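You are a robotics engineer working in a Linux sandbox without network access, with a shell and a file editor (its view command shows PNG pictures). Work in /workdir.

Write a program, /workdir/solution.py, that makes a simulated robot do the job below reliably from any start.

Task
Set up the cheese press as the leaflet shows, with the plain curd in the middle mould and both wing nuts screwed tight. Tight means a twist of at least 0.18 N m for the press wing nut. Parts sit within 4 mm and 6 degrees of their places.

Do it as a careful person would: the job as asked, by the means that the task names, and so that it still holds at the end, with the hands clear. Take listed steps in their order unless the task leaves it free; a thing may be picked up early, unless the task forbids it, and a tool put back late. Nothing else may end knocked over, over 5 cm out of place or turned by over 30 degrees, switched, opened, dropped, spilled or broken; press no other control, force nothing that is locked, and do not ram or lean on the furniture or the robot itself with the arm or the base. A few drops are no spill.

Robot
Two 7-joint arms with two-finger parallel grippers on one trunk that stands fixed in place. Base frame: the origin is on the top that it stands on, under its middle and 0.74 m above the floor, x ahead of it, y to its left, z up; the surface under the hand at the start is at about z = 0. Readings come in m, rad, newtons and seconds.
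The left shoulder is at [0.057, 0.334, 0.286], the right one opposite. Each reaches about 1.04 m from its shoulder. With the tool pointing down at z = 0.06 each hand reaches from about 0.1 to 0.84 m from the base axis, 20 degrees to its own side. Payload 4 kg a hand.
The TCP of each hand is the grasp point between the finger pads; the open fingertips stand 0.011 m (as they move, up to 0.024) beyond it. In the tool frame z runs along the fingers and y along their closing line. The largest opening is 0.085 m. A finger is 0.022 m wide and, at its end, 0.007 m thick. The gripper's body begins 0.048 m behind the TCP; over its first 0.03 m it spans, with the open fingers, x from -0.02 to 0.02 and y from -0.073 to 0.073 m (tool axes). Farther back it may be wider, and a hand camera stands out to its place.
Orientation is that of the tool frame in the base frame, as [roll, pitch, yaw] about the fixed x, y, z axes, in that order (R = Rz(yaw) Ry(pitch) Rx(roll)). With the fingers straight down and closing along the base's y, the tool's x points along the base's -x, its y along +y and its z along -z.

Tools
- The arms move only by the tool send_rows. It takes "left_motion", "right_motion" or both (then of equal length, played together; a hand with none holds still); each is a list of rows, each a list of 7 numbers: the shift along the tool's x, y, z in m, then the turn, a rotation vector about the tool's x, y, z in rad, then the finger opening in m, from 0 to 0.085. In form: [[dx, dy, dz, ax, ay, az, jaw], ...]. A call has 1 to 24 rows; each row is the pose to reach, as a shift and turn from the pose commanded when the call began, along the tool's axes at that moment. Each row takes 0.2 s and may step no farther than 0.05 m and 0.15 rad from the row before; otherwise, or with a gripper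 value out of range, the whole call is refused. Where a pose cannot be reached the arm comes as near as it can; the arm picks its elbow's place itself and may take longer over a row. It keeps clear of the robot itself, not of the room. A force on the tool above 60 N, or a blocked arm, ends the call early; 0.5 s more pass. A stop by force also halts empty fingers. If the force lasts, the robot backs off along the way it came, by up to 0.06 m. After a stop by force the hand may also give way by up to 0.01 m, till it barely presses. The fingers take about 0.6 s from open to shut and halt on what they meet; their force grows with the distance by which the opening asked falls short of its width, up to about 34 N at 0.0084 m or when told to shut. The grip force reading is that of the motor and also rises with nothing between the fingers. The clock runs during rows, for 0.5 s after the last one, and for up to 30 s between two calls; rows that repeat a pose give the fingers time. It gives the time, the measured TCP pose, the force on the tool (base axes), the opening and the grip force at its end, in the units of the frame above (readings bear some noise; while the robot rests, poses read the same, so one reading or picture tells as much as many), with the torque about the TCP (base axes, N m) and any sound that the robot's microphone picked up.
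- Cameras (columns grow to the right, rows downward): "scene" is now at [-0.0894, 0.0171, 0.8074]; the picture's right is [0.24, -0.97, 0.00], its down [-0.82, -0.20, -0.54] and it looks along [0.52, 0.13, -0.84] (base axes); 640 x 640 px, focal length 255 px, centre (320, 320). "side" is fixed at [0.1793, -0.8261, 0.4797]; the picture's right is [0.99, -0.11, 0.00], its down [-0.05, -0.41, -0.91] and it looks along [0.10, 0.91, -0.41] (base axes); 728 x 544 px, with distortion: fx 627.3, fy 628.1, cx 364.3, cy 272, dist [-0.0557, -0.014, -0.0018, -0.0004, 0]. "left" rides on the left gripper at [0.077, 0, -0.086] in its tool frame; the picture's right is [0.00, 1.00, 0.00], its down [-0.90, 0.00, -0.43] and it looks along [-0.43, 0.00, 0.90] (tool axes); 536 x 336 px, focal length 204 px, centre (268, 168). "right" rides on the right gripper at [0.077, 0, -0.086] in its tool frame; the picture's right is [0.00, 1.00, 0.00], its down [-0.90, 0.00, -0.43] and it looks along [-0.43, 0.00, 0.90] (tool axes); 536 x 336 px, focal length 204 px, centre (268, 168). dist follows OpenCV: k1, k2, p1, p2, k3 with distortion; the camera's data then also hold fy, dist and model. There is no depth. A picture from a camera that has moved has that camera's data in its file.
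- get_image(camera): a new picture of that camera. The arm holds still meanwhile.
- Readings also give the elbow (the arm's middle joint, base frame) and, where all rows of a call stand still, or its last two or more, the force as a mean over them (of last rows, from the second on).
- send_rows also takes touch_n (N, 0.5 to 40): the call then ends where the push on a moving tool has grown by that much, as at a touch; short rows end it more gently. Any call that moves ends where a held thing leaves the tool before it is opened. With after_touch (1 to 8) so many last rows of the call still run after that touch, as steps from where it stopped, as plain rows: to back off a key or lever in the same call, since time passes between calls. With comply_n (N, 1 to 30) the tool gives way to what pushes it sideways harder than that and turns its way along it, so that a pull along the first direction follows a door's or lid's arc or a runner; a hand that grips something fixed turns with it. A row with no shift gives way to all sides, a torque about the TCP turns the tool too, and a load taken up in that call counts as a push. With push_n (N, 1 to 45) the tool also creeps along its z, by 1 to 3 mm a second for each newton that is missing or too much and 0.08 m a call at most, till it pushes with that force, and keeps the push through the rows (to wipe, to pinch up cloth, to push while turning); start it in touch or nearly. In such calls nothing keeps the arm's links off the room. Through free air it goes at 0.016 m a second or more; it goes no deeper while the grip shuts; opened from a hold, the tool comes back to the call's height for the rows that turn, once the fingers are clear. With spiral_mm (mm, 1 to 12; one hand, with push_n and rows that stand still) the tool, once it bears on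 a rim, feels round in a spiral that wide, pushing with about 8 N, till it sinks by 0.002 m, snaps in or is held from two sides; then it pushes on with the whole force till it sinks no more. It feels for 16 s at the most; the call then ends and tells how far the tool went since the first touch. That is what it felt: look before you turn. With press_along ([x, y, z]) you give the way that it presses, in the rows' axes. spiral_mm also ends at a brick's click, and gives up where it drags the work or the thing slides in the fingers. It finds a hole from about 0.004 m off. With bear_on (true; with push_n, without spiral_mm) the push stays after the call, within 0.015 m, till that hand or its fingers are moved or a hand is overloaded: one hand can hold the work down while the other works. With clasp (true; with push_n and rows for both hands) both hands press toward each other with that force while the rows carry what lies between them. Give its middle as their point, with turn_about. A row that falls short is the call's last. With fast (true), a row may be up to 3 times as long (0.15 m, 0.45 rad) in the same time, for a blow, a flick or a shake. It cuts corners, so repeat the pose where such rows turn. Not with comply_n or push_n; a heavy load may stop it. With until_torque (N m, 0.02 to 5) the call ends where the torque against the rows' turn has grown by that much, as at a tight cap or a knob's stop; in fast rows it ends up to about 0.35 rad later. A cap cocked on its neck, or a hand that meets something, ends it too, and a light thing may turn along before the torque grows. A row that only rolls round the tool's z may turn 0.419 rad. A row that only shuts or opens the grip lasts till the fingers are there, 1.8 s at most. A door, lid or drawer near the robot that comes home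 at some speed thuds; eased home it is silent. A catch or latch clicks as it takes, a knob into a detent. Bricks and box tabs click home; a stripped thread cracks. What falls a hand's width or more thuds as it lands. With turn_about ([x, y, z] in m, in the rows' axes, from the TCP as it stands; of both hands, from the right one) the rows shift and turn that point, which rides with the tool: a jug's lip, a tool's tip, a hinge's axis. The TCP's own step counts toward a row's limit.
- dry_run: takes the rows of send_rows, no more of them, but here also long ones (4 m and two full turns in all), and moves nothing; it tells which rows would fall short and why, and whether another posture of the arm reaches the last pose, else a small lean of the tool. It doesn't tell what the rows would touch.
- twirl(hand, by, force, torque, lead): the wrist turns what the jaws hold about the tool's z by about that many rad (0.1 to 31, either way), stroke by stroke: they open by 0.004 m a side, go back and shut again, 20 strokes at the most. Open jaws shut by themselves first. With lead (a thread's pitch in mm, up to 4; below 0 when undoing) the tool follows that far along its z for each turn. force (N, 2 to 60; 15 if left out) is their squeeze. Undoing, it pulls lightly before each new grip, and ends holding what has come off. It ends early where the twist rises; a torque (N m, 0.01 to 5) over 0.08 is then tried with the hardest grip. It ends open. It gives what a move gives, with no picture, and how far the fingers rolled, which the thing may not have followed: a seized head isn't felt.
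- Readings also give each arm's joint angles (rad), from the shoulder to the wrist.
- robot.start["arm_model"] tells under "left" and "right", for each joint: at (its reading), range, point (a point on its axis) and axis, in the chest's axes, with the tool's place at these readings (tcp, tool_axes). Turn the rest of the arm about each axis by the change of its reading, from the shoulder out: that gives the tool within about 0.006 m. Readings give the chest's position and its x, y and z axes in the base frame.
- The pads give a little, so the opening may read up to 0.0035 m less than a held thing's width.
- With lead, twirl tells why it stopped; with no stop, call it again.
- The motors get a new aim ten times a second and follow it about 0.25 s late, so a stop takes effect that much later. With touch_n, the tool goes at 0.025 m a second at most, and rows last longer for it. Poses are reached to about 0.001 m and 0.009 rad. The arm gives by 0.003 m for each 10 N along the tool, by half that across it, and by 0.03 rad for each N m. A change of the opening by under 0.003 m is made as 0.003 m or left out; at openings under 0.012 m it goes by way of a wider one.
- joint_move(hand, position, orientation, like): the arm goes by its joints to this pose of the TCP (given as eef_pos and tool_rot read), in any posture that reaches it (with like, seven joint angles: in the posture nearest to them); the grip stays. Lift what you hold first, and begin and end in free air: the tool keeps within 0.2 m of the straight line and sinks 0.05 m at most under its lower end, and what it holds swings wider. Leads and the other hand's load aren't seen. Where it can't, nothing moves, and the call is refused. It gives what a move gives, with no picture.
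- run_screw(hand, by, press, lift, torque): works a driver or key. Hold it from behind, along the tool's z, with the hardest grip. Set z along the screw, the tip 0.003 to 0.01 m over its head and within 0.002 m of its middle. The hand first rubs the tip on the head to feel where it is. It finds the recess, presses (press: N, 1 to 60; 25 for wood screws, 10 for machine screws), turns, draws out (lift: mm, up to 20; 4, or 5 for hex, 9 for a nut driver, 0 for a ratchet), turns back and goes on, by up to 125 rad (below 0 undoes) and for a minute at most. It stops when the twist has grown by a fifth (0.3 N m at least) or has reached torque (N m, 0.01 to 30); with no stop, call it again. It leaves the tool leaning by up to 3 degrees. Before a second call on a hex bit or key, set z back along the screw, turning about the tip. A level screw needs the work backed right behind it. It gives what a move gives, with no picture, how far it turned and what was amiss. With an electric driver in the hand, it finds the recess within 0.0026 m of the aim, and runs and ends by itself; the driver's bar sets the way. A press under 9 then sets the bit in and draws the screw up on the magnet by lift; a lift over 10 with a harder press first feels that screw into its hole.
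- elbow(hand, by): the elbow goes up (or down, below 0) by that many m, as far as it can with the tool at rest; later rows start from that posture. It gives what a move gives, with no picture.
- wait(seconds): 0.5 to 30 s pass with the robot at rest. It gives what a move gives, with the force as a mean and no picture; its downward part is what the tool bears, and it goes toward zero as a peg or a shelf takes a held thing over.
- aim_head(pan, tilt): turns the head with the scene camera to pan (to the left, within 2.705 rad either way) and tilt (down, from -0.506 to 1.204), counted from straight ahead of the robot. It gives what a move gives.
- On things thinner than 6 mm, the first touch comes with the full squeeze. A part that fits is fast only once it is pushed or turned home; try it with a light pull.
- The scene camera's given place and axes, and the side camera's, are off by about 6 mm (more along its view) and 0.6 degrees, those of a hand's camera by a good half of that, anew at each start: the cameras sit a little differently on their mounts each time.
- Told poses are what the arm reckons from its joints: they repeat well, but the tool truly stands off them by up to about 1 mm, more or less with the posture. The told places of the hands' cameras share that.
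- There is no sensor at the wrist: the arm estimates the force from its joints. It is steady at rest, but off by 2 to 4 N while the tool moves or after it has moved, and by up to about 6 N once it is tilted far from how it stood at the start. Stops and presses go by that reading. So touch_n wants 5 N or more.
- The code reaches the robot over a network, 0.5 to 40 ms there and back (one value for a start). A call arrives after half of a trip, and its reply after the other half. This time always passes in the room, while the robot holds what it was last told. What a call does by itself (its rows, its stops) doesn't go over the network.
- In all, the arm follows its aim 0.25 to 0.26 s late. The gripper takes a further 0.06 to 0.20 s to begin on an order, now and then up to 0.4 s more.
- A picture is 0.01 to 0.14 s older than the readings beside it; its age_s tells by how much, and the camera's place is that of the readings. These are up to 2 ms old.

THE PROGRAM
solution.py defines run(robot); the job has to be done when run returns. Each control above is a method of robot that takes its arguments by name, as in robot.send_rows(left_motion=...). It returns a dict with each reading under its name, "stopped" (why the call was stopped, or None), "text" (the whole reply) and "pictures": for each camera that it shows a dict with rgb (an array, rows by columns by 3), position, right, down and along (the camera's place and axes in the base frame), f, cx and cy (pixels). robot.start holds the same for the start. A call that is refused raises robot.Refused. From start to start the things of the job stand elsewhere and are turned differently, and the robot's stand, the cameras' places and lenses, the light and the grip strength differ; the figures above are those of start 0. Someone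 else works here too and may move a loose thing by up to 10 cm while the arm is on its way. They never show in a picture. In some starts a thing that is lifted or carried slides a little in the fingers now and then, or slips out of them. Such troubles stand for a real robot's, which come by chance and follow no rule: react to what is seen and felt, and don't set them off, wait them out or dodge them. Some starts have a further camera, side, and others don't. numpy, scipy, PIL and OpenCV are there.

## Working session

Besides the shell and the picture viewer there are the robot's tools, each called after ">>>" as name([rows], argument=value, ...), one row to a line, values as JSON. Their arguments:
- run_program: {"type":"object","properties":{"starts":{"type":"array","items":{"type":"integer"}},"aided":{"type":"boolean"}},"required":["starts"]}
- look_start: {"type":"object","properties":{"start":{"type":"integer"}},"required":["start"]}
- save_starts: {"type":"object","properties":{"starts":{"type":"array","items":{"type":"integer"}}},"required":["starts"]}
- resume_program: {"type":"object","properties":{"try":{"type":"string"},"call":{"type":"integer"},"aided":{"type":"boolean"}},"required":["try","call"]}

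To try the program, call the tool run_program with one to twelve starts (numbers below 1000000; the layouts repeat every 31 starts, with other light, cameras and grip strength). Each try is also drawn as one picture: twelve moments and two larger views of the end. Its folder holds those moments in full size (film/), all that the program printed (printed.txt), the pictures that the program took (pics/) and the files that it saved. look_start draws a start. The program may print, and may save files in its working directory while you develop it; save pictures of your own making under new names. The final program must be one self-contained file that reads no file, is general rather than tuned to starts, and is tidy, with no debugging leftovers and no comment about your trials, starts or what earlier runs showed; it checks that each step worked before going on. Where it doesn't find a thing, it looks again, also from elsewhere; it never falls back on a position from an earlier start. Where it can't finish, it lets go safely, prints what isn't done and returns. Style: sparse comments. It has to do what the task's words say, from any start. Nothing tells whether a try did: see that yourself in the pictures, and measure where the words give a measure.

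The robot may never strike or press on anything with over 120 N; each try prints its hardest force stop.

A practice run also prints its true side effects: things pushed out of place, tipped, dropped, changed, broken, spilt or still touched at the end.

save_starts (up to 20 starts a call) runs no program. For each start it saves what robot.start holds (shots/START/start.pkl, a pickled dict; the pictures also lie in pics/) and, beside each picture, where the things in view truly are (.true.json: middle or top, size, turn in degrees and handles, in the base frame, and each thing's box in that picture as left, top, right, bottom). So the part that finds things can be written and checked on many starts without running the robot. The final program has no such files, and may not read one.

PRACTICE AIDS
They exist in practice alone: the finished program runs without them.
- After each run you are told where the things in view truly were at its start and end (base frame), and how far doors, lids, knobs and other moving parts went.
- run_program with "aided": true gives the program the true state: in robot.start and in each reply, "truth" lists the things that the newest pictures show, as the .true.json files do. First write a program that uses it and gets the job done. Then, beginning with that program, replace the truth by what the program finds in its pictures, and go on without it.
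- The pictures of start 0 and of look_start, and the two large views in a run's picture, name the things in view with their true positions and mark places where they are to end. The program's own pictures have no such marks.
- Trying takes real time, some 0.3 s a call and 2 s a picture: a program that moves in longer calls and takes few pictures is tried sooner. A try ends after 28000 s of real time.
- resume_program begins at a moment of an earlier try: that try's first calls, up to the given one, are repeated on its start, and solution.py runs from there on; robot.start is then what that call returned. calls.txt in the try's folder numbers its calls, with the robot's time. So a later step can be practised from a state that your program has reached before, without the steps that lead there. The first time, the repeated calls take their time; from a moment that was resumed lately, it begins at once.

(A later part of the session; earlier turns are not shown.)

```bash
cd /workdir && sed -n '/== wing nut/,$p' runs/045_start3037/log.txt | grep -vE "steady|there [0-9]|settle|in hand|  seat | dry " | sed -E 's/; the commanded pose is now the measured one//; s/\[\(0\.0.*//; s/np.float64//g; s/array//g; s/ +/ /g' | cut -c1-140 | head -80
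```

```text
 997 == wing nut [128. 0. 151.5]
 999 plan right cost 2.9 lean 0 [0.15 0.07 0.03] [ 0.73 1.96 0.57 -0.81]
1005 seen wing nut 0.58 moved [ 0.43 -0.39 0.8 ] z 0.6 tilt 0.0
1012 grip 15.5 [ 0.35 0.32 -0.21] F 32.4 jaw 6.0
1026 on rod [ 0.02 0.12 -1.99] tool tilt 0.5 nut tilt 0.1
1027 turned [ 0.72 0.32 -2.49] [-1.9 -2.2 4.7] -0.833 0.0155
1029 pulled [-0.1 0. 0. ] [-1.1 -0.6 -1.1]
1037 nut [ 0.34 -0. 1.02] z 159.0 yaw 0 judge 0.58
1037 == wing nut [-128. 0. 151.5]
1039 plan left cost 2.3 lean 0 [ 0.26 -0.1 0.03] [ 0.79 1.75 0.71 -1.98]
1045 seen wing nut 0.60 moved [ 0.7 0.58 -0.07] z 7.9 tilt 0.1
1052 touched short [ 0.49 -0.6 8.12]
1052 TROUBLE the fingers met something beside the wing nut 
1059 plan right cost 2.6 lean 0 [ 0.26 -0.1 0.03] [0.6 2.32 0.41 1.87]
1060 shift cost 2.5 ('right', ([19., -0., 11.]), '0', ([ 0.41, -0.24, 0.04]), '0')
1066 seen wing nut 0.49 moved [ 1.16 -0.42 -0.73] z 7.3 tilt 0.0
1069 shift cost 2.8 ('left', ([-19., 0., 11.]), '0', ([ 0.38, -0.22, 0.04]), '0')
1077 grip 3.7 [ 0.35 -0.15 -0.3 ] F 32.0 jaw 0.0
1084 set down [ 0.38 -0.2 0.02]
1085 plan left cost 5.3 lean 0 [ 0.38 -0.2 0.03] [1.03 1.12 1.04 0.69]
1092 seen wing nut 0.47 moved [ 0.3 0.02 -0.89] z 7.0 tilt 0.0
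1099 grip 15.5 [0.21 0.5 0.25] F 30.5 jaw 6.0
1102 stop stopped in row 14 (left hand): the held thing left the tool [ 1. -0.2 -1.3] [-0.14 0.14 -0.32]
1102 TROUBLE stopped in row 14 (left hand): the held thing left the tool 
1118 foot 0.80 0.80 [-0.33 0.33 -0. ] -0.10
1127 retraced [('wing nut', ([ 382.41, -188.92, 15.54]), 0, -168, 0.45), ('wing nut', ([ 382.12, -188.92, 16.02]), 0, 13, 0.41)]
1128 plan right cost 50.8 lean 0 [ 0.38 -0.19 0.03] [ 0.65 2.17 0.48 -0.87]
1129 shift cost 53.0 ('right', ([18., 0., 11.]), '0', ([ 0.42, -0.22, 0.04]), '0')
1137 seen wing nut 0.60 moved [ 0.19 -0.56 1.86] z 8.6 tilt 0.0
1138 shift cost 50.1 ('right', ([18., 0., 11.]), '0', ([ 0.42, -0.22, 0.04]), '0')
1141 TROUBLE the right hand met something on its way down 
1150 plan left cost 52.5 lean 0 [ 0.38 -0.19 0.03] [ 1.01 1.18 1.01 -1.45]
1151 shift cost 51.4 ('left', ([18., 0., 11.]), '0', ([ 0.42, -0.22, 0.04]), '0')
1159 seen wing nut 0.43 moved [-0.75 -0.13 0.43] z 8.4 tilt 0.0
1160 shift cost 51.4 ('left', ([18., -0., 11.]), '0', ([ 0.42, -0.22, 0.04]), '0')
1163 TROUBLE the left hand met something on its way down 
1172 plan right cost 55.4 lean 0 [ 0.38 -0.19 0.03] [0.65 2.17 0.48 2.27]
1173 shift cost 51.4 ('left', ([18., -0., 11.]), '0', ([ 0.42, -0.22, 0.04]), '0')
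1181 seen wing nut 0.56 moved [0.77 0.13 0.05] z 8.1 tilt 0.1
1182 shift cost 51.4 ('left', ([18., 0., 11.]), '0', ([ 0.42, -0.22, 0.04]), '0')
1190 touched short [-0.59 -2.03 30.38]
1190 TROUBLE the fingers met something beside the wing nut 
1198 plan right cost 55.6 lean 0 [ 0.38 -0.19 0.03] [0.65 2.17 0.48 2.28]
1199 shift cost 53.7 ('right', ([18., 0., 11.]), '0', ([ 0.43, -0.22, 0.04]), '0')
1206 seen wing nut 0.45 moved [ 2.64 0.35 -0.23] z 7.8 tilt 0.0
1208 shift cost 57.7 ('right', ([-18., -0., 11.]), '0', ([ 0.42, -0.22, 0.04]), '0')
1212 TROUBLE the right hand met something on its way down 
1218 plan right cost 91.6 lean 0 [ 0.39 -0.19 0.03] [ 0.65 2.16 0.49 -0.86]
1222 shift cost 59.9 ('left', ([-18., -0., 11.]), '0', ([ 0.42, -0.22, 0.04]), '0')
1231 seen wing nut 0.49 moved [-2.62 -0.27 0.52] z 8.5 tilt 0.0
1234 shift cost 58.9 ('right', ([19., -0., 11.]), '0', ([ 0.43, -0.22, 0.04]), '0')
1237 TROUBLE the right hand met something on its way down 
1243 plan right cost 92.2 lean 0 [ 0.38 -0.19 0.03] [ 0.65 2.17 0.48 -0.87]
1244 shift cost 89.3 ('right', ([-18., -0., 11.]), '0', ([ 0.43, -0.22, 0.04]), '0')
1244 TROUBLE the wing nut is out of reach 
1275 stock [('wing nu', 382, -189, 16, 0, 0.5)]
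1275 plan right cost 90.4 lean 0 [ 0.38 -0.19 0.03] [ 0.65 2.17 0.48 -0.85]
1275 shift cost inf None
1275 TROUBLE the wing nut is out of reach 
1301 stock [('wing nu', 382, -189, 16, 0, 0.47)]
1302 plan right cost 59.9 lean 0 [ 0.38 -0.19 0.03] [ 0.65 2.17 0.48 -0.86]
1302 shift cost inf None
1302 TROUBLE the wing nut is out of reach 
1328 stock [('wing nu', 383, -189, 16, 0, 0.47)]
1329 plan right cost 59.8 lean 0 [ 0.38 -0.19 0.03] [ 0.65 2.17 0.48 -0.85]
1329 shift cost inf None
1329 TROUBLE the wing nut is out of reach 
1355 stock [('wing nu', 382, -189, 16, 0, 0.48)]
1355 plan right cost 90.3 lean 0 [ 0.38 -0.19 0.03] [ 0.65 2.17 0.48 -0.85]
1355 shift cost 90.5 ('right', ([19., -0., 11.]), '0', ([ 0.43, -0.22, 0.04]), '0')
1355 TROUBLE the wing nut is out of reach 
1381 stock [('wing nu', 382, -189, 16, 0, 0.48)]
1381 plan right cost 90.6 lean 0 [ 0.38 -0.19 0.03] [ 0.65 2.17 0.48 -0.86]
1381 shift cost inf None
1381 TROUBLE the wing nut is out of reach 
1407 stock [('wing nu', 382, -189, 16, 0, 0.46)]
1407 plan right cost 90.3 lean 0 [ 0.38 -0.19 0.03] [ 0.65 2.17 0.48 -0.86]
1407 shift cost inf None
1407 TROUBLE the wing nut is out of reach 
1433 stock [('wing nu', 382, -189, 16, 0, 0.48)]
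```

```bash
cd /workdir; wc -l dev/p*.py dev/x_dev.py; cat dev/p6_job.py
```

```text
    40 dev/p15_grip.py
   200 dev/p1_geom.py
   175 dev/p2_vision.py
    92 dev/p3_parts.py
   276 dev/p4_find.py
   230 dev/p5_arm.py
   972 dev/p6_job.py
    68 dev/x_dev.py
  2053 total


# ---------------------------------------------------------------- the job

CRUISE, STEEP = 0.235, 37 * DEG
LOOKOUTS = [(0.46, 0.36, 15), (0.46, 0.11, 15), (0.26, 0.08, 30), (0.28, 0.30, 30)]
MORE_LOOKOUTS = [(0.17, 0.12, 35), (0.36, 0.2, 20), (0.5, 0.25, 10), (0.4, 0.5, 20), (0.24, 0.52, 30), (0.38, -0.03, 20)]
SPINS = np.arange(24) * 15 * DEG
NUT_SEAT, PITCH, PUSH = 151.5, 1.5 * MM, 0.025

# The leaflet's steps: the part, the number of the earlier part that carries it (0 is the foot), and in that one's frame
# the place along it, the height of the seat and the height at which the two begin to engage (mm).
STEPS = ([(PAN, 0, 0, FOOT_TOP, ROD_TOP), (PLATE, 1, 0, 4, 11)]
         + [(MOULD, 2, x, 12, 16) for x in (BOSS_X, 0, -BOSS_X)]
         + [(CHILLI, 3, 0, 4, 43), (PLAIN, 4, 0, 4, 43), (HERB, 5, 0, 4, 43)]
         + [(FOLLOWER, mould, 0, 30, 43) for mould in (3, 4, 5)]
         + [(kind, 0, x, z, ROD_TOP) for kind, z in ((WOOD_BAR, 101.5), (SPRING, 115.5), (RED_BAR, 139.5), (WASHER, 147.5), (NUT, NUT_SEAT))
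            for x in ((0,) if kind.long else (ROD_X, -ROD_X))])


def grasp(kind, hold, spin):
    """The tool's pose in the frame of the part."""
    lean, height, aside = hold
    R = down(spin, lean * DEG)
    tips = Z * (height + 11 * abs(np.sin(lean * DEG))) * MM - turn(spin * Z) @ X * aside * MM
    return Pose(tips - tip(HOLDS[kind][0] * MM) * R[:, 2], R)


def opening(width):
    return min(OPEN, width + (0.006 if width < 0.018 else 0.014))


def spins(kind):
    return SPINS if kind.round else (0, np.pi)


def upright_tool(place, tips, yaw, jaw):
    return Pose(np.r_[place[:2], tips + tip(jaw)], down(yaw))


def aloft(tool, height=CRUISE):
    """The pose over the tool; a great lean is cut to one that the wrist allows on any heading."""
    lean = np.pi - tool.tilt
    if lean > STEEP:
        tool = tool.turned(turn_of(turn_onto(tool.R[:, 2], -Z)) * (1 - 20 * DEG / lean))
    return tool + Z * max(0, height - tool.p[2])


def right_way_up(thing):
    if thing.kind.two_way and thing.pose.R[2, 2] < 0:
        thing.pose = thing.pose * Pose(Z * thing.kind.height, turn(np.pi * X))
    return thing


class Seat:
    """Where a part belongs: on a base thing, at x and z (mm) in its frame; it begins to engage at the height mouth."""

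    def __init__(self, kind, base, x, z, mouth):
        self.kind, self.base, self.offset, self.depth = kind, base, np.array([x, 0, z]) * MM, (mouth - z) * MM
        self.on_rod = base.kind is FOOT

    def pose(self, base=None):
        base = base or self.base.pose
        return Pose(base(self.offset), turn(base.yaw * Z))


class Job:
    def __init__(self, robot):
        self.arms = [Arm(robot, 'left'), Arm(robot, 'right')]
        self.loose, self.fitted, self.failed, self.turners = [], [], [], []
        self.room = self.foot = self.lost = self.upset = None
        self.regrips = 0

    # ------------------------------------------------------------ getting about

    def clearance(self, points, but=()):
        return min(0.03, self.room.distance(points), *(t.distance(points) for t in self.loose + self.fitted if t not in but))

    def screens(self, thing):
        return [(t.shape, t.pose) for t in self.loose + self.fitted
                if t is not thing and t.distance(thing.pose(thing.shape.corners)) < 0.029]

    def single_out(self, thing, view):
        return view.apart_from(t for t in self.loose + self.fitted if t is not thing and t.kind not in SMALL_STEEL)

    def outline(self, arm, tool, jaw=None):
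        points = gripper_points(round(max(arm.width, jaw or 0), 2))
        if arm.held:
            points = np.vstack([points] + [arm.grip(part[0]) for part in arm.held.shape.fixed])
        return tool(points)

    def make_way(self, arm):
        for other in self.arms:
            if other.wound_up and not other.held or other is not arm and np.linalg.norm(other.tool.p - other.home.p) > 0.05:
                self.park(other)

    def travel(self, arm, target, jaw=None):
        self.make_way(arm)
        self.cross(arm, target, jaw)

    def park(self, arm):
        if arm.wound_up:
            with contextlib.suppress(Trouble):
                arm.rise(max(0.01, 0.3 - arm.tool.p[2]))
            if arm.tool.p[2] > 0.24:
                arm.unwind(arm.home)
        self.cross(arm, arm.home, OPEN)
        if arm.wound_up:
            arm.unwind(arm.home)

    def cross(self, arm, target, jaw):
        if np.linalg.norm(arm.aim.R - target.R) > 0.3:
            for tool in (arm.aim, target):
                if np.pi - tool.tilt > STEEP:
                    self.hop(arm, aloft(tool, 0.12), jaw)
        self.hop(arm, target, jaw)

    def hop(self, arm, target, jaw):
        """Up, across and down, no higher than the things on the way call for."""
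        start, points = arm.aim, self.outline(arm, Pose(), jaw)
        shares = np.linspace(0, 1, 8 + int(np.linalg.norm(target.p - start.p) / 0.015))
        for floor in np.arange(0.062, 0.21, 0.012) if self.room else [0.2]:
            a, b = (p + Z * max(0, floor - p(points)[:, 2].min()) for p in (start, target))
            laps = arm.laps(a, b, arm.joints[6]) if len(shares) > 14 or np.linalg.norm(a.R - b.R) > 0.5 else 0
            gaps = [self.clearance(p(points), [arm.held]) for p in between(a, b, shares, laps)] if self.room else [0]
            if min(gaps) > max(0.005, min(0.014, gaps[0] - 0.002, gaps[-1] - 0.002)):
                break
        if a.p[2] > start.p[2] + 0.002:
            arm.rise(a.p[2] - start.p[2])
        arm.go(b, jaw, laps=laps)
        if b.p[2] > target.p[2] + 0.002:
            if self.lowest_over(target, points, 2 * MM, [arm.held]) is target:
                arm.go(target)
            elif arm.blocked(target):
                raise Trouble(f'the {arm.name} hand met something on its way down')

    def lowest_over(self, tool, points, gap, but=()):
        """The tool pose, or as near to it as the points (tool frame) can come from above and keep the gap to all things."""
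        things = [t for t in self.loose + self.fitted if t not in but]
        for z in np.arange(0.2 - tool(points)[:, 2].min(), -0.008, -0.008).clip(0):
            if any(t.distance(tool(points) + Z * z) < gap for t in things):
                return tool + Z * (z + 0.008)
        return tool

    # ------------------------------------------------------------ looking round

    def look_from(self, arm, lookouts):
        views = []
        for x, y, lean in lookouts:
            R = down(0, lean * DEG)
            self.travel(arm, Pose(np.array([x, y * arm.side, 0.345]) - R @ CAMERA.p, R), OPEN)
            views.append(arm.look())
        return views

    def look_closely(self, arm, tool, top, end_above=True):
        """Pictures from above the tool pose and from beside that place."""
        above = tool + Z * (max(0.068, top + 0.03) - tool(pad(OPEN, 1).corners)[:, 2].min())
        ahead, left, hand = unit(-tool.R[:, 0] * (1, 1, 0)), unit(tool.R[:, 1] * (1, 1, 0)), gripper_points(OPEN)
        aside = max((above + 0.02 * Z + a * ahead + b * left for a in (0.045, 0, -0.03) for b in (0.045, -0.045)),
                    key=lambda p: min(self.clearance(p(hand)), 0.012) + min(arm.ease(p), 0.2) / 10)
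        views = []
        for pose in (aside, above) if end_above else (above, aside):
            with contextlib.suppress(Short) if pose is aside else contextlib.nullcontext():
                self.travel(arm, self.lowest_over(pose, hand, 5 * MM), OPEN)
            views.append(arm.look())
        return views

    def begin(self):
        for arm in self.arms:
            x, y, z = arm.tool.p
            arm.go(Pose((min(x, 0.4), y, max(z, 0.34)), arm.tool.R), OPEN)
        for arm in self.arms:
            arm.unwind(arm.home)
        views = []
        for arm in self.arms:
            own = []
            for lookouts in (LOOKOUTS, MORE_LOOKOUTS):
                own += self.look_from(arm, lookouts)
                arm.white = board_white(own)
                for view in own:
                    view.set_white(arm.white)
                found = detect([FOOT], own, [], Room(own), 1.4)
                if found:
                    break
            else:
                raise Trouble('the foot of the press is not in sight')
            foot = found[0].pose
            for back, yaw in ((0.05, 90), (0.09, 180)):
                self.travel(arm, Pose((foot.p[0] - back, foot.p[1], CRUISE), down(arm.side * yaw * DEG)), OPEN)
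                own.append(arm.look())
            arm.mount = calibrate(own, foot)
            note(arm.name, 'mount', (arm.mount.p - CAMERA.p) / MM, turn_of(arm.mount.R @ CAMERA.R.T) / DEG, 'white', arm.white)  #D
            for view in own:
                view.set_mount(arm.mount)
            views += own
        self.room = Room(views)
        self.foot = locate([FOOT], foot.p, foot.yaw, views, self.room, 15)
        level = Pose(np.r_[self.foot.pose.p[:2], BOARD_TOP], turn(self.foot.pose.yaw % np.pi * Z))
        self.foot.pose = fit(FOOT.shape, level, views, (1, 1, 0.01), (0.001, 0.001, 1))
        self.fitted, self.room.foot = [self.foot], self.foot
        self.take_stock(views)
        checkpoint(self)  #D

    def take_stock(self, views):
        kinds = [t.kind for t in self.loose + self.fitted]
        wanted = [kind for kind in KINDS for _ in range(kind.count - kinds.count(kind))]
        if set(wanted) & set(SMALL_STEEL):
            wanted += SMALL_STEEL
        self.loose += [right_way_up(t) for t in detect(wanted, views, self.loose + self.fitted, self.room)]
        note('stock', [(t.kind.name[:7], *(t.middle / MM).round().astype(int).tolist(), round(t.pose.tilt / DEG), round(float(t.score), 2)) for t in self.loose])  #D
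        snap('survey', views, [(t.shape, t.pose) for t in self.loose])  #D

    def find_foot(self, views):
        """Measures the foot anew; if it has been moved, what is fitted has moved with it."""
        old, screens = self.foot.pose, [(t.shape, t.pose) for t in self.fitted[1:]]
        for reach, step, turns in ((15, 1.5, np.arange(-8, 8.1, 0.8)), (90, 2, np.arange(-36, 37))):
            new = search(FOOT.shape, [old.turned(a * DEG * Z) for a in turns], views, lattice(reach, step), 1, screens)[0][1]
            new = fit(FOOT.shape, new, views, (1, 1, 0.01), (0.001, 0.001, 1), screens=screens)
            a, b = (scores(FOOT.shape, pose, views, lattice(1.4, 0.7), 0, screens, most=300).max() for pose in (old, new))
            if max(a, b) > 0.5:
                break
        note('  foot %.2f %.2f' % (a, b), (new.p - old.p) / MM, '%.2f' % (wrap(new.yaw - old.yaw) / DEG))  #D
        snap('foot', views, [(FOOT.shape, new)])  #D
        if b > a + 0.08:
            for thing in self.fitted:
                thing.pose = new * old.inv * thing.pose

    def lose(self, arm, thing):
        self.loose.remove(thing)
        self.lost, self.upset = thing, arm

    def review(self, arm):
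        """After a mishap: sees whether the press has moved, and looks for a part that is lost."""
        x, y, _ = self.foot.pose.p
        views = self.look_from(arm, [(x - 0.06, (y + aside) * arm.side, 15) for aside in (0.07, -0.07)])
        self.find_foot(views)
        lost, self.lost, self.upset = self.lost, None, None
        if lost:
            self.seek(lost, views)
        if WOOD_BAR not in [t.kind for t in self.fitted]:
            for mould in [t for t in self.fitted if t.kind is MOULD and t.drags < 3 and self.off_boss(t, views)]:
                self.upset = arm
                self.reseat(mould)

    def seek(self, lost, views):
        """Looks from close by round the place where a part was last or may be; returns whether it is found."""
        kind, top, others = lost.kind, min(0.17, lost.middle[2]), self.loose + self.fitted
        arm, tool = self.easiest([upright_tool(lost.middle, max(0.068, top + 0.03), yaw, OPEN) for yaw in SPINS], OPEN)
        close = []
        with contextlib.suppress(Short):
            close = self.look_closely(arm, tool, top)
        lost.score = judge(kind, lost.pose, close, self.screens(lost))
        found = retrace(lost, close + views, others, self.room) + detect(lookalikes(kind), close + views, others, self.room)
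        found = [t for t in found if t.kind is kind] or found or ([lost] if lost.score > 0.3 else [])
        note('  retraced', [(t.kind.name, t.middle / MM, round(t.pose.tilt / DEG), round(t.pose.yaw / DEG), round(float(t.score), 2)) for t in found])  #D
        snap('retrace', close + views[:2], [(t.shape, t.pose) for t in [lost] + found])  #D
        if found:
            thing = right_way_up(max(found, key=lambda t: t.score - np.linalg.norm(t.middle - lost.middle)))
            thing.misses, thing.drags = lost.misses, lost.drags
            self.loose.append(thing)
        return bool(found)

    def off_boss(self, mould, views):
        """Whether the mould has been knocked aside; its pose is corrected then."""
        home = mould.seat.pose()
        shifts = np.vstack([lattice(20, 1.25) + Z * z * MM for z in (0, 2, 4)])
        merits = scores(MOULD.shape, home, views, shifts, 0, [(t.shape, t.pose) for t in self.fitted[:3]], most=200)
        note('  mould', shifts[merits.argmax()] / MM, '%.2f %.2f' % (merits.max(), merits[np.linalg.norm(shifts[:, :2], axis=1) < 3.3 * MM].max()))  #D
        if merits.max() < max(0.35, 1.08 * merits[np.linalg.norm(shifts[:, :2], axis=1) < 3.3 * MM].max()):
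            return False
        mould.pose = fit(MOULD.shape, home + shifts[merits.argmax()], views, 1, 0.01, (2, 1.5, 1.25))
        snap('mould', views, [(MOULD.shape, mould.pose)])  #D
        return True

    def reseat(self, mould):
        """Slides a mould back onto its boss, with what it holds."""
        load, jaw = [t for t in self.fitted[1:] if mould in (t, t.seat.base)], opening(0.052)
        arm, tool = self.easiest([mould.pose * grasp(MOULD, (0, 22, 0), spin) for spin in SPINS], jaw, load)
        shift, mould.drags = (mould.seat.pose().p - mould.pose.p) * (1, 1, 0), mould.drags + 1
        self.travel(arm, tool + Z * 0.05, jaw)
        for thing in load:
            thing.pose = thing.seat.pose()
        if not arm.blocked(tool):
            arm.grasp(0.047)
            arm.go(arm.aim + Z * 0.004)
            arm.blocked(arm.aim + shift, 0.01)
            arm.feel(arm.aim + Z * -0.009, 0.006, 6)
            note('  reseat', shift / MM, (arm.tool.p - tool.p) / MM, arm.width)  #D
            arm.wriggle(arm.aim + Z * MM, 0.004, 1.5 * MM, 8)
            note('  reseat', (arm.tool.p - tool.p) / MM)  #D
            arm.set_jaw(jaw)
        arm.rise(0.05)

    def candidates(self, kind):
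        """From afar a spring and a wing nut may be taken for each other."""
        return [t for t in self.loose if t.kind is kind or t.kind in lookalikes(kind) and not t.inspected]
< truncated lines 307-707 >
...ind, arm.grip, [], 0
        planned = grip
        hover = seat.pose() * spun * grip.inv + Z * (seat.depth + 0.012)
        away = unit(-hover.R[:, 0] * (1, 1, 0)) * (0.055 if kind.long else 0.048)
        asides = [hover + turn(a * DEG * Z) @ away + Z * 0.006 for a in ((80, -80) if kind.long else (30, -30, 70, -70, 100, -100))]
        asides = [p for p in asides if arm.ease(p) > 0 and self.clearance(self.outline(arm, p), [arm.held]) > 0.006]
        for pose in asides[:2] + [hover]:
            self.travel(arm, pose + Z * max(0, (pose * planned).p[2] - (pose * arm.grip).p[2]))
            views.append(arm.look())
            if self.measure_grip(arm, grip, views[since:], bumped and len(views) == 1):
                grip, since = arm.grip, len(views) - 1
        return self.sight(arm, seat, views) * spun

    def enter(self, arm, seat, tool, lowest, attempt):
        """Lowers the held part into the seat's mouth; returns whether it went in."""
        marks = arm.grip(np.array([[s * ROD_X * MM * seat.kind.long, 0, 0] for s in (1, -1)]))
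        arm.settle(tool + Z * (seat.depth + 0.003), marks, 0.35 * MM)
        if seat.kind is NUT:
            return self.start_thread(arm, tool + Z * seat.depth)
        inside = tool + Z * max(lowest, seat.depth - 0.008)
        for _ in range(2):
            touched = arm.feel(inside, 0.006, 6)
            note('  enter', touched, (arm.tool.p - tool.p) / MM, 'depth %.1f release %.1f' % (seat.depth / MM, lowest / MM), arm.force)  #D
            if not touched or arm.tool.p[2] - inside.p[2] < 2.5 * MM:
                return True
            if arm.tool.p[2] - tool.p[2] < seat.depth + MM:
                break
        snap('enter ' + seat.kind.name, [arm.look()], [(seat.kind.shape, arm.tool * arm.grip)])  #D
        if attempt > (0 if seat.on_rod else 1) and seat.kind not in CURDS:
            arm.send([arm.aim] * 3, push_n=8, spiral_mm=2.5, press_along=(arm.aim.R.T @ -Z).tolist())
            note('  spiral', (arm.tool.p - tool.p) / MM)  #D
        return arm.tool.p[2] - inside.p[2] < 2.5 * MM

    def lower(self, arm, seat, tool, lowest):
        """Slides the part down to the height lowest over its seat; returns whether it got there."""
        tool = tool + (arm.aim.p - tool.p) * (1, 1, 0) * (np.linalg.norm((arm.aim.p - tool.p)[:2]) > 1.2 * MM)
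        step, near = THREAD_END * MM - seat.offset[2], max(lowest, 0.004)
        if seat.on_rod and step > 0 and not arm.feel(tool + Z * (step + 0.003), 0.025, 10):
            arm.wriggle(arm.aim, 0.007, MM)
        for k in range(4):
            if arm.tool.p[2] - tool.p[2] > near + 0.002:
                arm.feel(tool + Z * near, 0.025, 10)
            height = arm.tool.p[2] - tool.p[2]
            if height > near + 0.002 and seat.kind not in CURDS:
                note('  caught', height / MM, arm.force)  #D
                arm.wriggle(tool + Z * (height + MM), 0.006, (1 + 0.3 * k) * MM)
        if lowest + 0.0015 < arm.tool.p[2] - tool.p[2] < near + 0.003:
            arm.feel(tool + Z * (lowest or -0.003), 0.008, 6)
        note('  down', (arm.tool.p - tool.p) / MM, arm.force)  #D
        return arm.tool.p[2] - tool.p[2] < near + 0.003

    def put(self, arm, seat, spin):
        thing = arm.held
        for attempt in range(3):
            goal = self.line_up(arm, seat, Pose(R=turn(spin * Z)), attempt > 0)
            tool = goal * arm.grip.inv
            lowest = self.release_height(tool, arm.width + 0.008)
            if self.enter(arm, seat, tool, lowest, attempt) and (seat.kind is NUT or self.lower(arm, seat, tool, lowest)):
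                thing.pose = Pose((arm.tool * arm.grip).p, turn((arm.tool * arm.grip).yaw * Z)) if seat.kind is NUT else goal
                self.let_go(arm)
                return thing
            if seat.on_rod:
                self.draw_out(arm)
            else:
                arm.go(arm.aim + Z * 0.012, step=0.005)
        raise Trouble(f'the {seat.kind.name} does not go in')

    def press_down(self, arm, seat, place):
        """Pushes a spring or a washer that hangs on its rod down with the fingertips."""
        tool = min((upright_tool(place, seat.pose().p[2] + seat.kind.height, yaw, 0.012) for yaw in SPINS), key=lambda p: -arm.ease(p))
        self.travel(arm, tool + Z * (seat.depth + 0.012), 0.012)
        arm.settle(tool + Z * (seat.depth + 0.008), np.zeros((1, 3)), 0.5 * MM)
        if arm.feel(tool, 0.01, 8) and arm.tool.p[2] > tool.p[2] + 0.003:
            arm.wriggle(arm.aim, 0.003, 1.2 * MM)
            arm.feel(tool, 0.01, 8)
        note('  pressed', (arm.tool.p - tool.p) / MM)  #D
        arm.rise(seat.depth + 0.01)

    def check_seated(self, arm, seat, thing, presses=2):
        """Looks whether the part sits at its pose, and counts it as fitted if so."""
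        goal, kind, tool = thing.pose, thing.kind, arm.aim
        arm.rise(0.02)
        views = self.look_closely(arm, tool, max(goal.p[2] + kind.height, seat.pose().p[2] + seat.depth), False)
        screens = [(t.shape, t.pose) for t in self.fitted]
        play = 2 if seat.on_rod else 5
        shifts = np.vstack([lattice(play, 1) + Z * z for z in np.arange(0, MM if kind in CURDS else seat.depth + 0.004, 2 * MM)])
        merits = scores(thing.shape, goal, views, shifts, 0, screens, most=200) * np.where(shifts[:, 2] > 0, 1, 1.1)
        merits /= 1 + np.sum(shifts[:, :2] ** 2, 1) / 0.02 ** 2
        pose = fit(thing.shape, goal + shifts[merits.argmax()], views, 1, (1, 1, 0.7), (2, 1.5, 1.25), screens)
        thing.score, off = judge(kind, pose, views, screens), pose.p - goal.p
        note('  placed', off / MM, 'yaw %.2f tilt %.1f' % (wrap(pose.yaw - goal.yaw) / DEG, pose.tilt / DEG), 'judge %.2f' % thing.score)  #D
        snap('placed ' + kind.name, views, [(thing.shape, pose)])  #D
        if thing.score > 0.3 and (kind in CURDS or np.all(np.abs(off) < (play + 1.5, play + 1.5, 3.5) * np.array(MM)) and pose.tilt < 5 * DEG):
            yaw = self.foot.pose.yaw + wrap(pose.yaw - self.foot.pose.yaw, np.pi) * kind.long
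            thing.pose = Pose(np.r_[(goal if kind in CURDS else pose).p[:2], seat.pose().p[2]], turn(yaw * Z))
            return
        if kind in (SPRING, WASHER) and presses:
            self.press_down(arm, seat, goal.p)
            return self.check_seated(arm, seat, thing, presses - 1)
        thing.pose = pose if thing.score > 0.3 else goal
        self.lose(arm, thing)
        raise Trouble(f'the {kind.name} does not sit right')

    def recover(self):
        """Puts back what a hand still holds, and lifts the hands off the work."""
        for arm in self.arms:
            if arm.held and not arm.grips():
                arm.held.pose = arm.tool * arm.grip
                self.lose(arm, arm.held)
                arm.held = None
            if arm.held:
                if self.over_press((arm.tool * arm.grip).p):
                    self.draw_out(arm)
                self.failed.append((arm, arm.taken_at))
                self.set_down(arm, arm.taken_at)
            elif arm.tool(pad(arm.jaw, 1).corners)[:, 2].min() < 0.2:
                if arm.grips():
                    self.let_go(arm)
                arm.rise(0.04)

    def try_seat(self, seat):
        """One try at filling the seat; returns the part that now sits there, if any."""
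        while self.upset:
            self.review(self.upset)
        thing = self.choose(seat)
        if thing.kind is not seat.kind:
            thing.kind, thing.shape, thing.pose = seat.kind, seat.kind.shape, Pose(thing.middle - seat.kind.shape.middle)
        cost, arm, tools, spin = self.plan(thing, seat) if thing.pose.tilt < FALLEN else (np.inf,) * 4
        if cost > 28 or thing.misses % (2 if thing.kind is NUT else 3) == (1 if thing.kind is NUT else 2):
            return self.shift(thing)
        self.pick(arm, thing, thing.pose.inv * tools[0])
        self.upset = arm
        try:
            thing = self.put(arm, seat, spin)
        except Slip:
            thing, part = arm.held, arm.tool * arm.grip
            if np.linalg.norm((part.p - seat.pose().p)[:2]) > 0.015:
                raise
            thing.pose, arm.held = Pose(seat.pose().p + Z * 0.007, turn(part.yaw * Z)) if seat.kind is NUT else seat.pose(), None
            arm.set_jaw(HOLDS[seat.kind][0] * MM + 0.011)
        if seat.kind is not NUT:
            self.check_seated(arm, seat, thing)
        elif self.find_nut(arm, thing, arm.aim):
            self.turners.append(arm)
        else:
            self.lose(arm, thing)
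            raise Trouble('the wing nut is not on its rod')
        self.upset = None
        return thing

    def insist(self, step, what, tries=24):
        while tries > 0:
            tries -= 1
            try:
                result = step()
                if result:
                    return result
            except (Trouble, ValueError) as trouble:
                if isinstance(trouble, ValueError): note(traceback.format_exc())  #D
                note('  TROUBLE', trouble, [(a.width, a.squeeze) for a in self.arms])  #D
                tries -= 4 * isinstance(trouble, Missing)
                for _ in range(3):
                    with contextlib.suppress(Trouble):
                        self.recover()
                        break
                if any(arm.held for arm in self.arms):
                    break
        raise Trouble(what)

    # ------------------------------------------------------------ the wing nuts

    def start_thread(self, arm, tool):
        """Turns the held nut on the rod's end; returns whether a light pull shows that the thread has it."""
        arm.feel(tool + Z * -0.005, 0.005, 5)
        note('  on rod', (arm.tool.p - tool.p) / MM, 'tool tilt %.1f nut tilt %.1f' % (180 - arm.tool.tilt / DEG, (arm.tool * arm.grip).tilt / DEG))  #D
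        arm.roll(np.clip(2.2 - arm.side * arm.joints[6], 0.2, 3.05), 0.14, (arm.aim * arm.grip).p, push_n=5)
        note('  turned', (arm.tool.p - tool.p) / MM, arm.force, arm.joints[6], arm.width)  #D
        return arm.held_down()

    def find_nut(self, arm, nut, tool):
        """Measures a nut on its rod from above the tool pose; returns whether it is there."""
        if arm.tool.p[2] < 0.21:
            arm.rise(0.025)
        views, screens = self.look_closely(arm, tool, nut.pose.p[2] + NUT.height), self.screens(nut)
        poses = [Pose(nut.pose.p, turn((nut.pose.yaw + a * DEG) * Z)) for a in range(-84, 90, 6)]
        shifts = np.vstack([lattice(2, 1) + Z * z * MM for z in (-3, -1.5, 0, 1.5, 3)])
        pose = fit(NUT.shape, search(NUT.shape, poses, views, shifts, 1, screens)[0][1], views, 1, (0.1, 0.1, 4), screens=screens)
        note('  nut', (pose.p - nut.pose.p) / MM, 'z %.1f' % ((pose.p[2] - self.foot.pose.p[2]) / MM), 'yaw %.0f' % (wrap(pose.yaw - nut.pose.yaw) / DEG), 'judge %.2f' % judge(NUT, pose, views, screens))  #D
        snap('nut', views, [(NUT.shape, pose)])  #D
        seen = judge(NUT, pose, views, screens) > 0.2
        if seen:
            nut.pose = Pose((pose.p + nut.pose.p) / 2, turn(pose.yaw * Z))
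        return seen

    def screw(self, nut, arm, until=None):
        """Turns a nut by its hub, half a turn at a stroke, down to the height until or else till it is tight."""
        while self.upset:
            self.review(self.upset)
        tips, self.upset = self.foot.pose.p[2] + (NUT_SEAT + 2.5) * MM, arm

        def tool_at(yaw):
            return upright_tool(nut.pose.p, tips, yaw, 0.015)

        def room_to_turn(yaw):
            return np.pi / 2 - arm.side * arm.posture(tool_at(yaw))[6]
        yaw = min((nut.pose.yaw, nut.pose.yaw + np.pi), key=lambda a: abs(room_to_turn(a) - 2.7))
        if not self.find_nut(arm, nut, tool_at(yaw)):
            raise Trouble('a wing nut is not where it was')
        yaw += wrap(nut.pose.yaw - yaw, np.pi)
        arm.go(tool_at(yaw) + Z * 0.03, 0.05)
        if arm.blocked(tool_at(yaw)):
            raise Trouble('the fingers met something beside a wing nut')
        free, turned, tight = arm.twist(), 0.0, False
        while not tight and turned < 22 * np.pi and not (until and nut.pose.p[2] < until):
            if room_to_turn(yaw) < 1:
                arm.roll(-np.pi, 0.4)
                yaw += np.pi
            arm.go(tool_at(yaw))
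            arm.grasp(0.004)
            if arm.squeeze < 5:
                raise Trouble('a wing nut is not between the fingers')
            angle, tight = arm.stroke(np.clip(room_to_turn(yaw), 1, 4.2), free)
            yaw, turned = yaw - angle, turned + angle
            nut.pose = Pose(nut.pose.p - Z * PITCH * angle / (2 * np.pi), turn(yaw * Z))
            note('    stroke', tight, '%.2f total %.1f w %.1f' % (angle, turned / np.pi, arm.width / MM), (arm.tool.p - tool_at(yaw).p) / MM, arm.force, 'q7 %.2f' % arm.joints[6])  #D
            arm.set_jaw(0.05)
        arm.rise(0.045)
        if not tight and not until:
            raise Trouble('a wing nut does not get tight')
        self.upset = None
        return turned + 1e-3

    def tighten(self):
        """Runs the first nut down to its washer, so that the bars stay level, then tightens the two by turns till neither gives."""
        pairs = list(zip(self.fitted[-2:], self.turners))
        washer = self.foot.pose.p[2] + (NUT_SEAT + 1.2) * MM
        self.insist(lambda: self.screw(*pairs[0], until=washer), 'the wing nuts are not screwed down', 8)
        for k in range(1, 9):
            if self.insist(lambda: self.screw(*pairs[k % 2]), 'the wing nuts are not tight', 8) < 0.9 and k > 2:
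                break
        if any(nut.pose.p[2] > washer + 1.5 * MM for nut, _ in pairs):
            raise Trouble('a wing nut binds above its washer')

    def assemble(self):
        for kind, base, *place in STEPS[len(self.fitted) - 1:]:
            seat = Seat(kind, self.fitted[base], *place)
            note('==', kind.name, seat.offset / MM)  #D
            if kind is WOOD_BAR:  # it is going to cover the moulds
                self.upset = self.arms[0]
            thing = self.insist(lambda: self.try_seat(seat), f'the {kind.name} and the parts after it are not in place')
            thing.seat, thing.misses, thing.drags, self.regrips = seat, 0, 0, 0
            self.loose.remove(thing)
            self.fitted.append(thing)
            checkpoint(self)  #D
        note('== tighten')  #D
        self.tighten()

    def withdraw(self):
        for arm in self.arms:
            try:
                if arm.held:
                    self.let_go(arm)
                if np.linalg.norm(arm.tool.p - arm.home.p) > 0.05:
                    self.cross(arm, arm.home, None)
            except Trouble as trouble:
                print(f'The {arm.name} hand is not withdrawn:', trouble)


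def run(robot):
    job = Job(robot)
    try:
        job.begin()
        job.assemble()
    except Trouble as trouble:
        print('Not finished:', trouble)
    job.withdraw()
```

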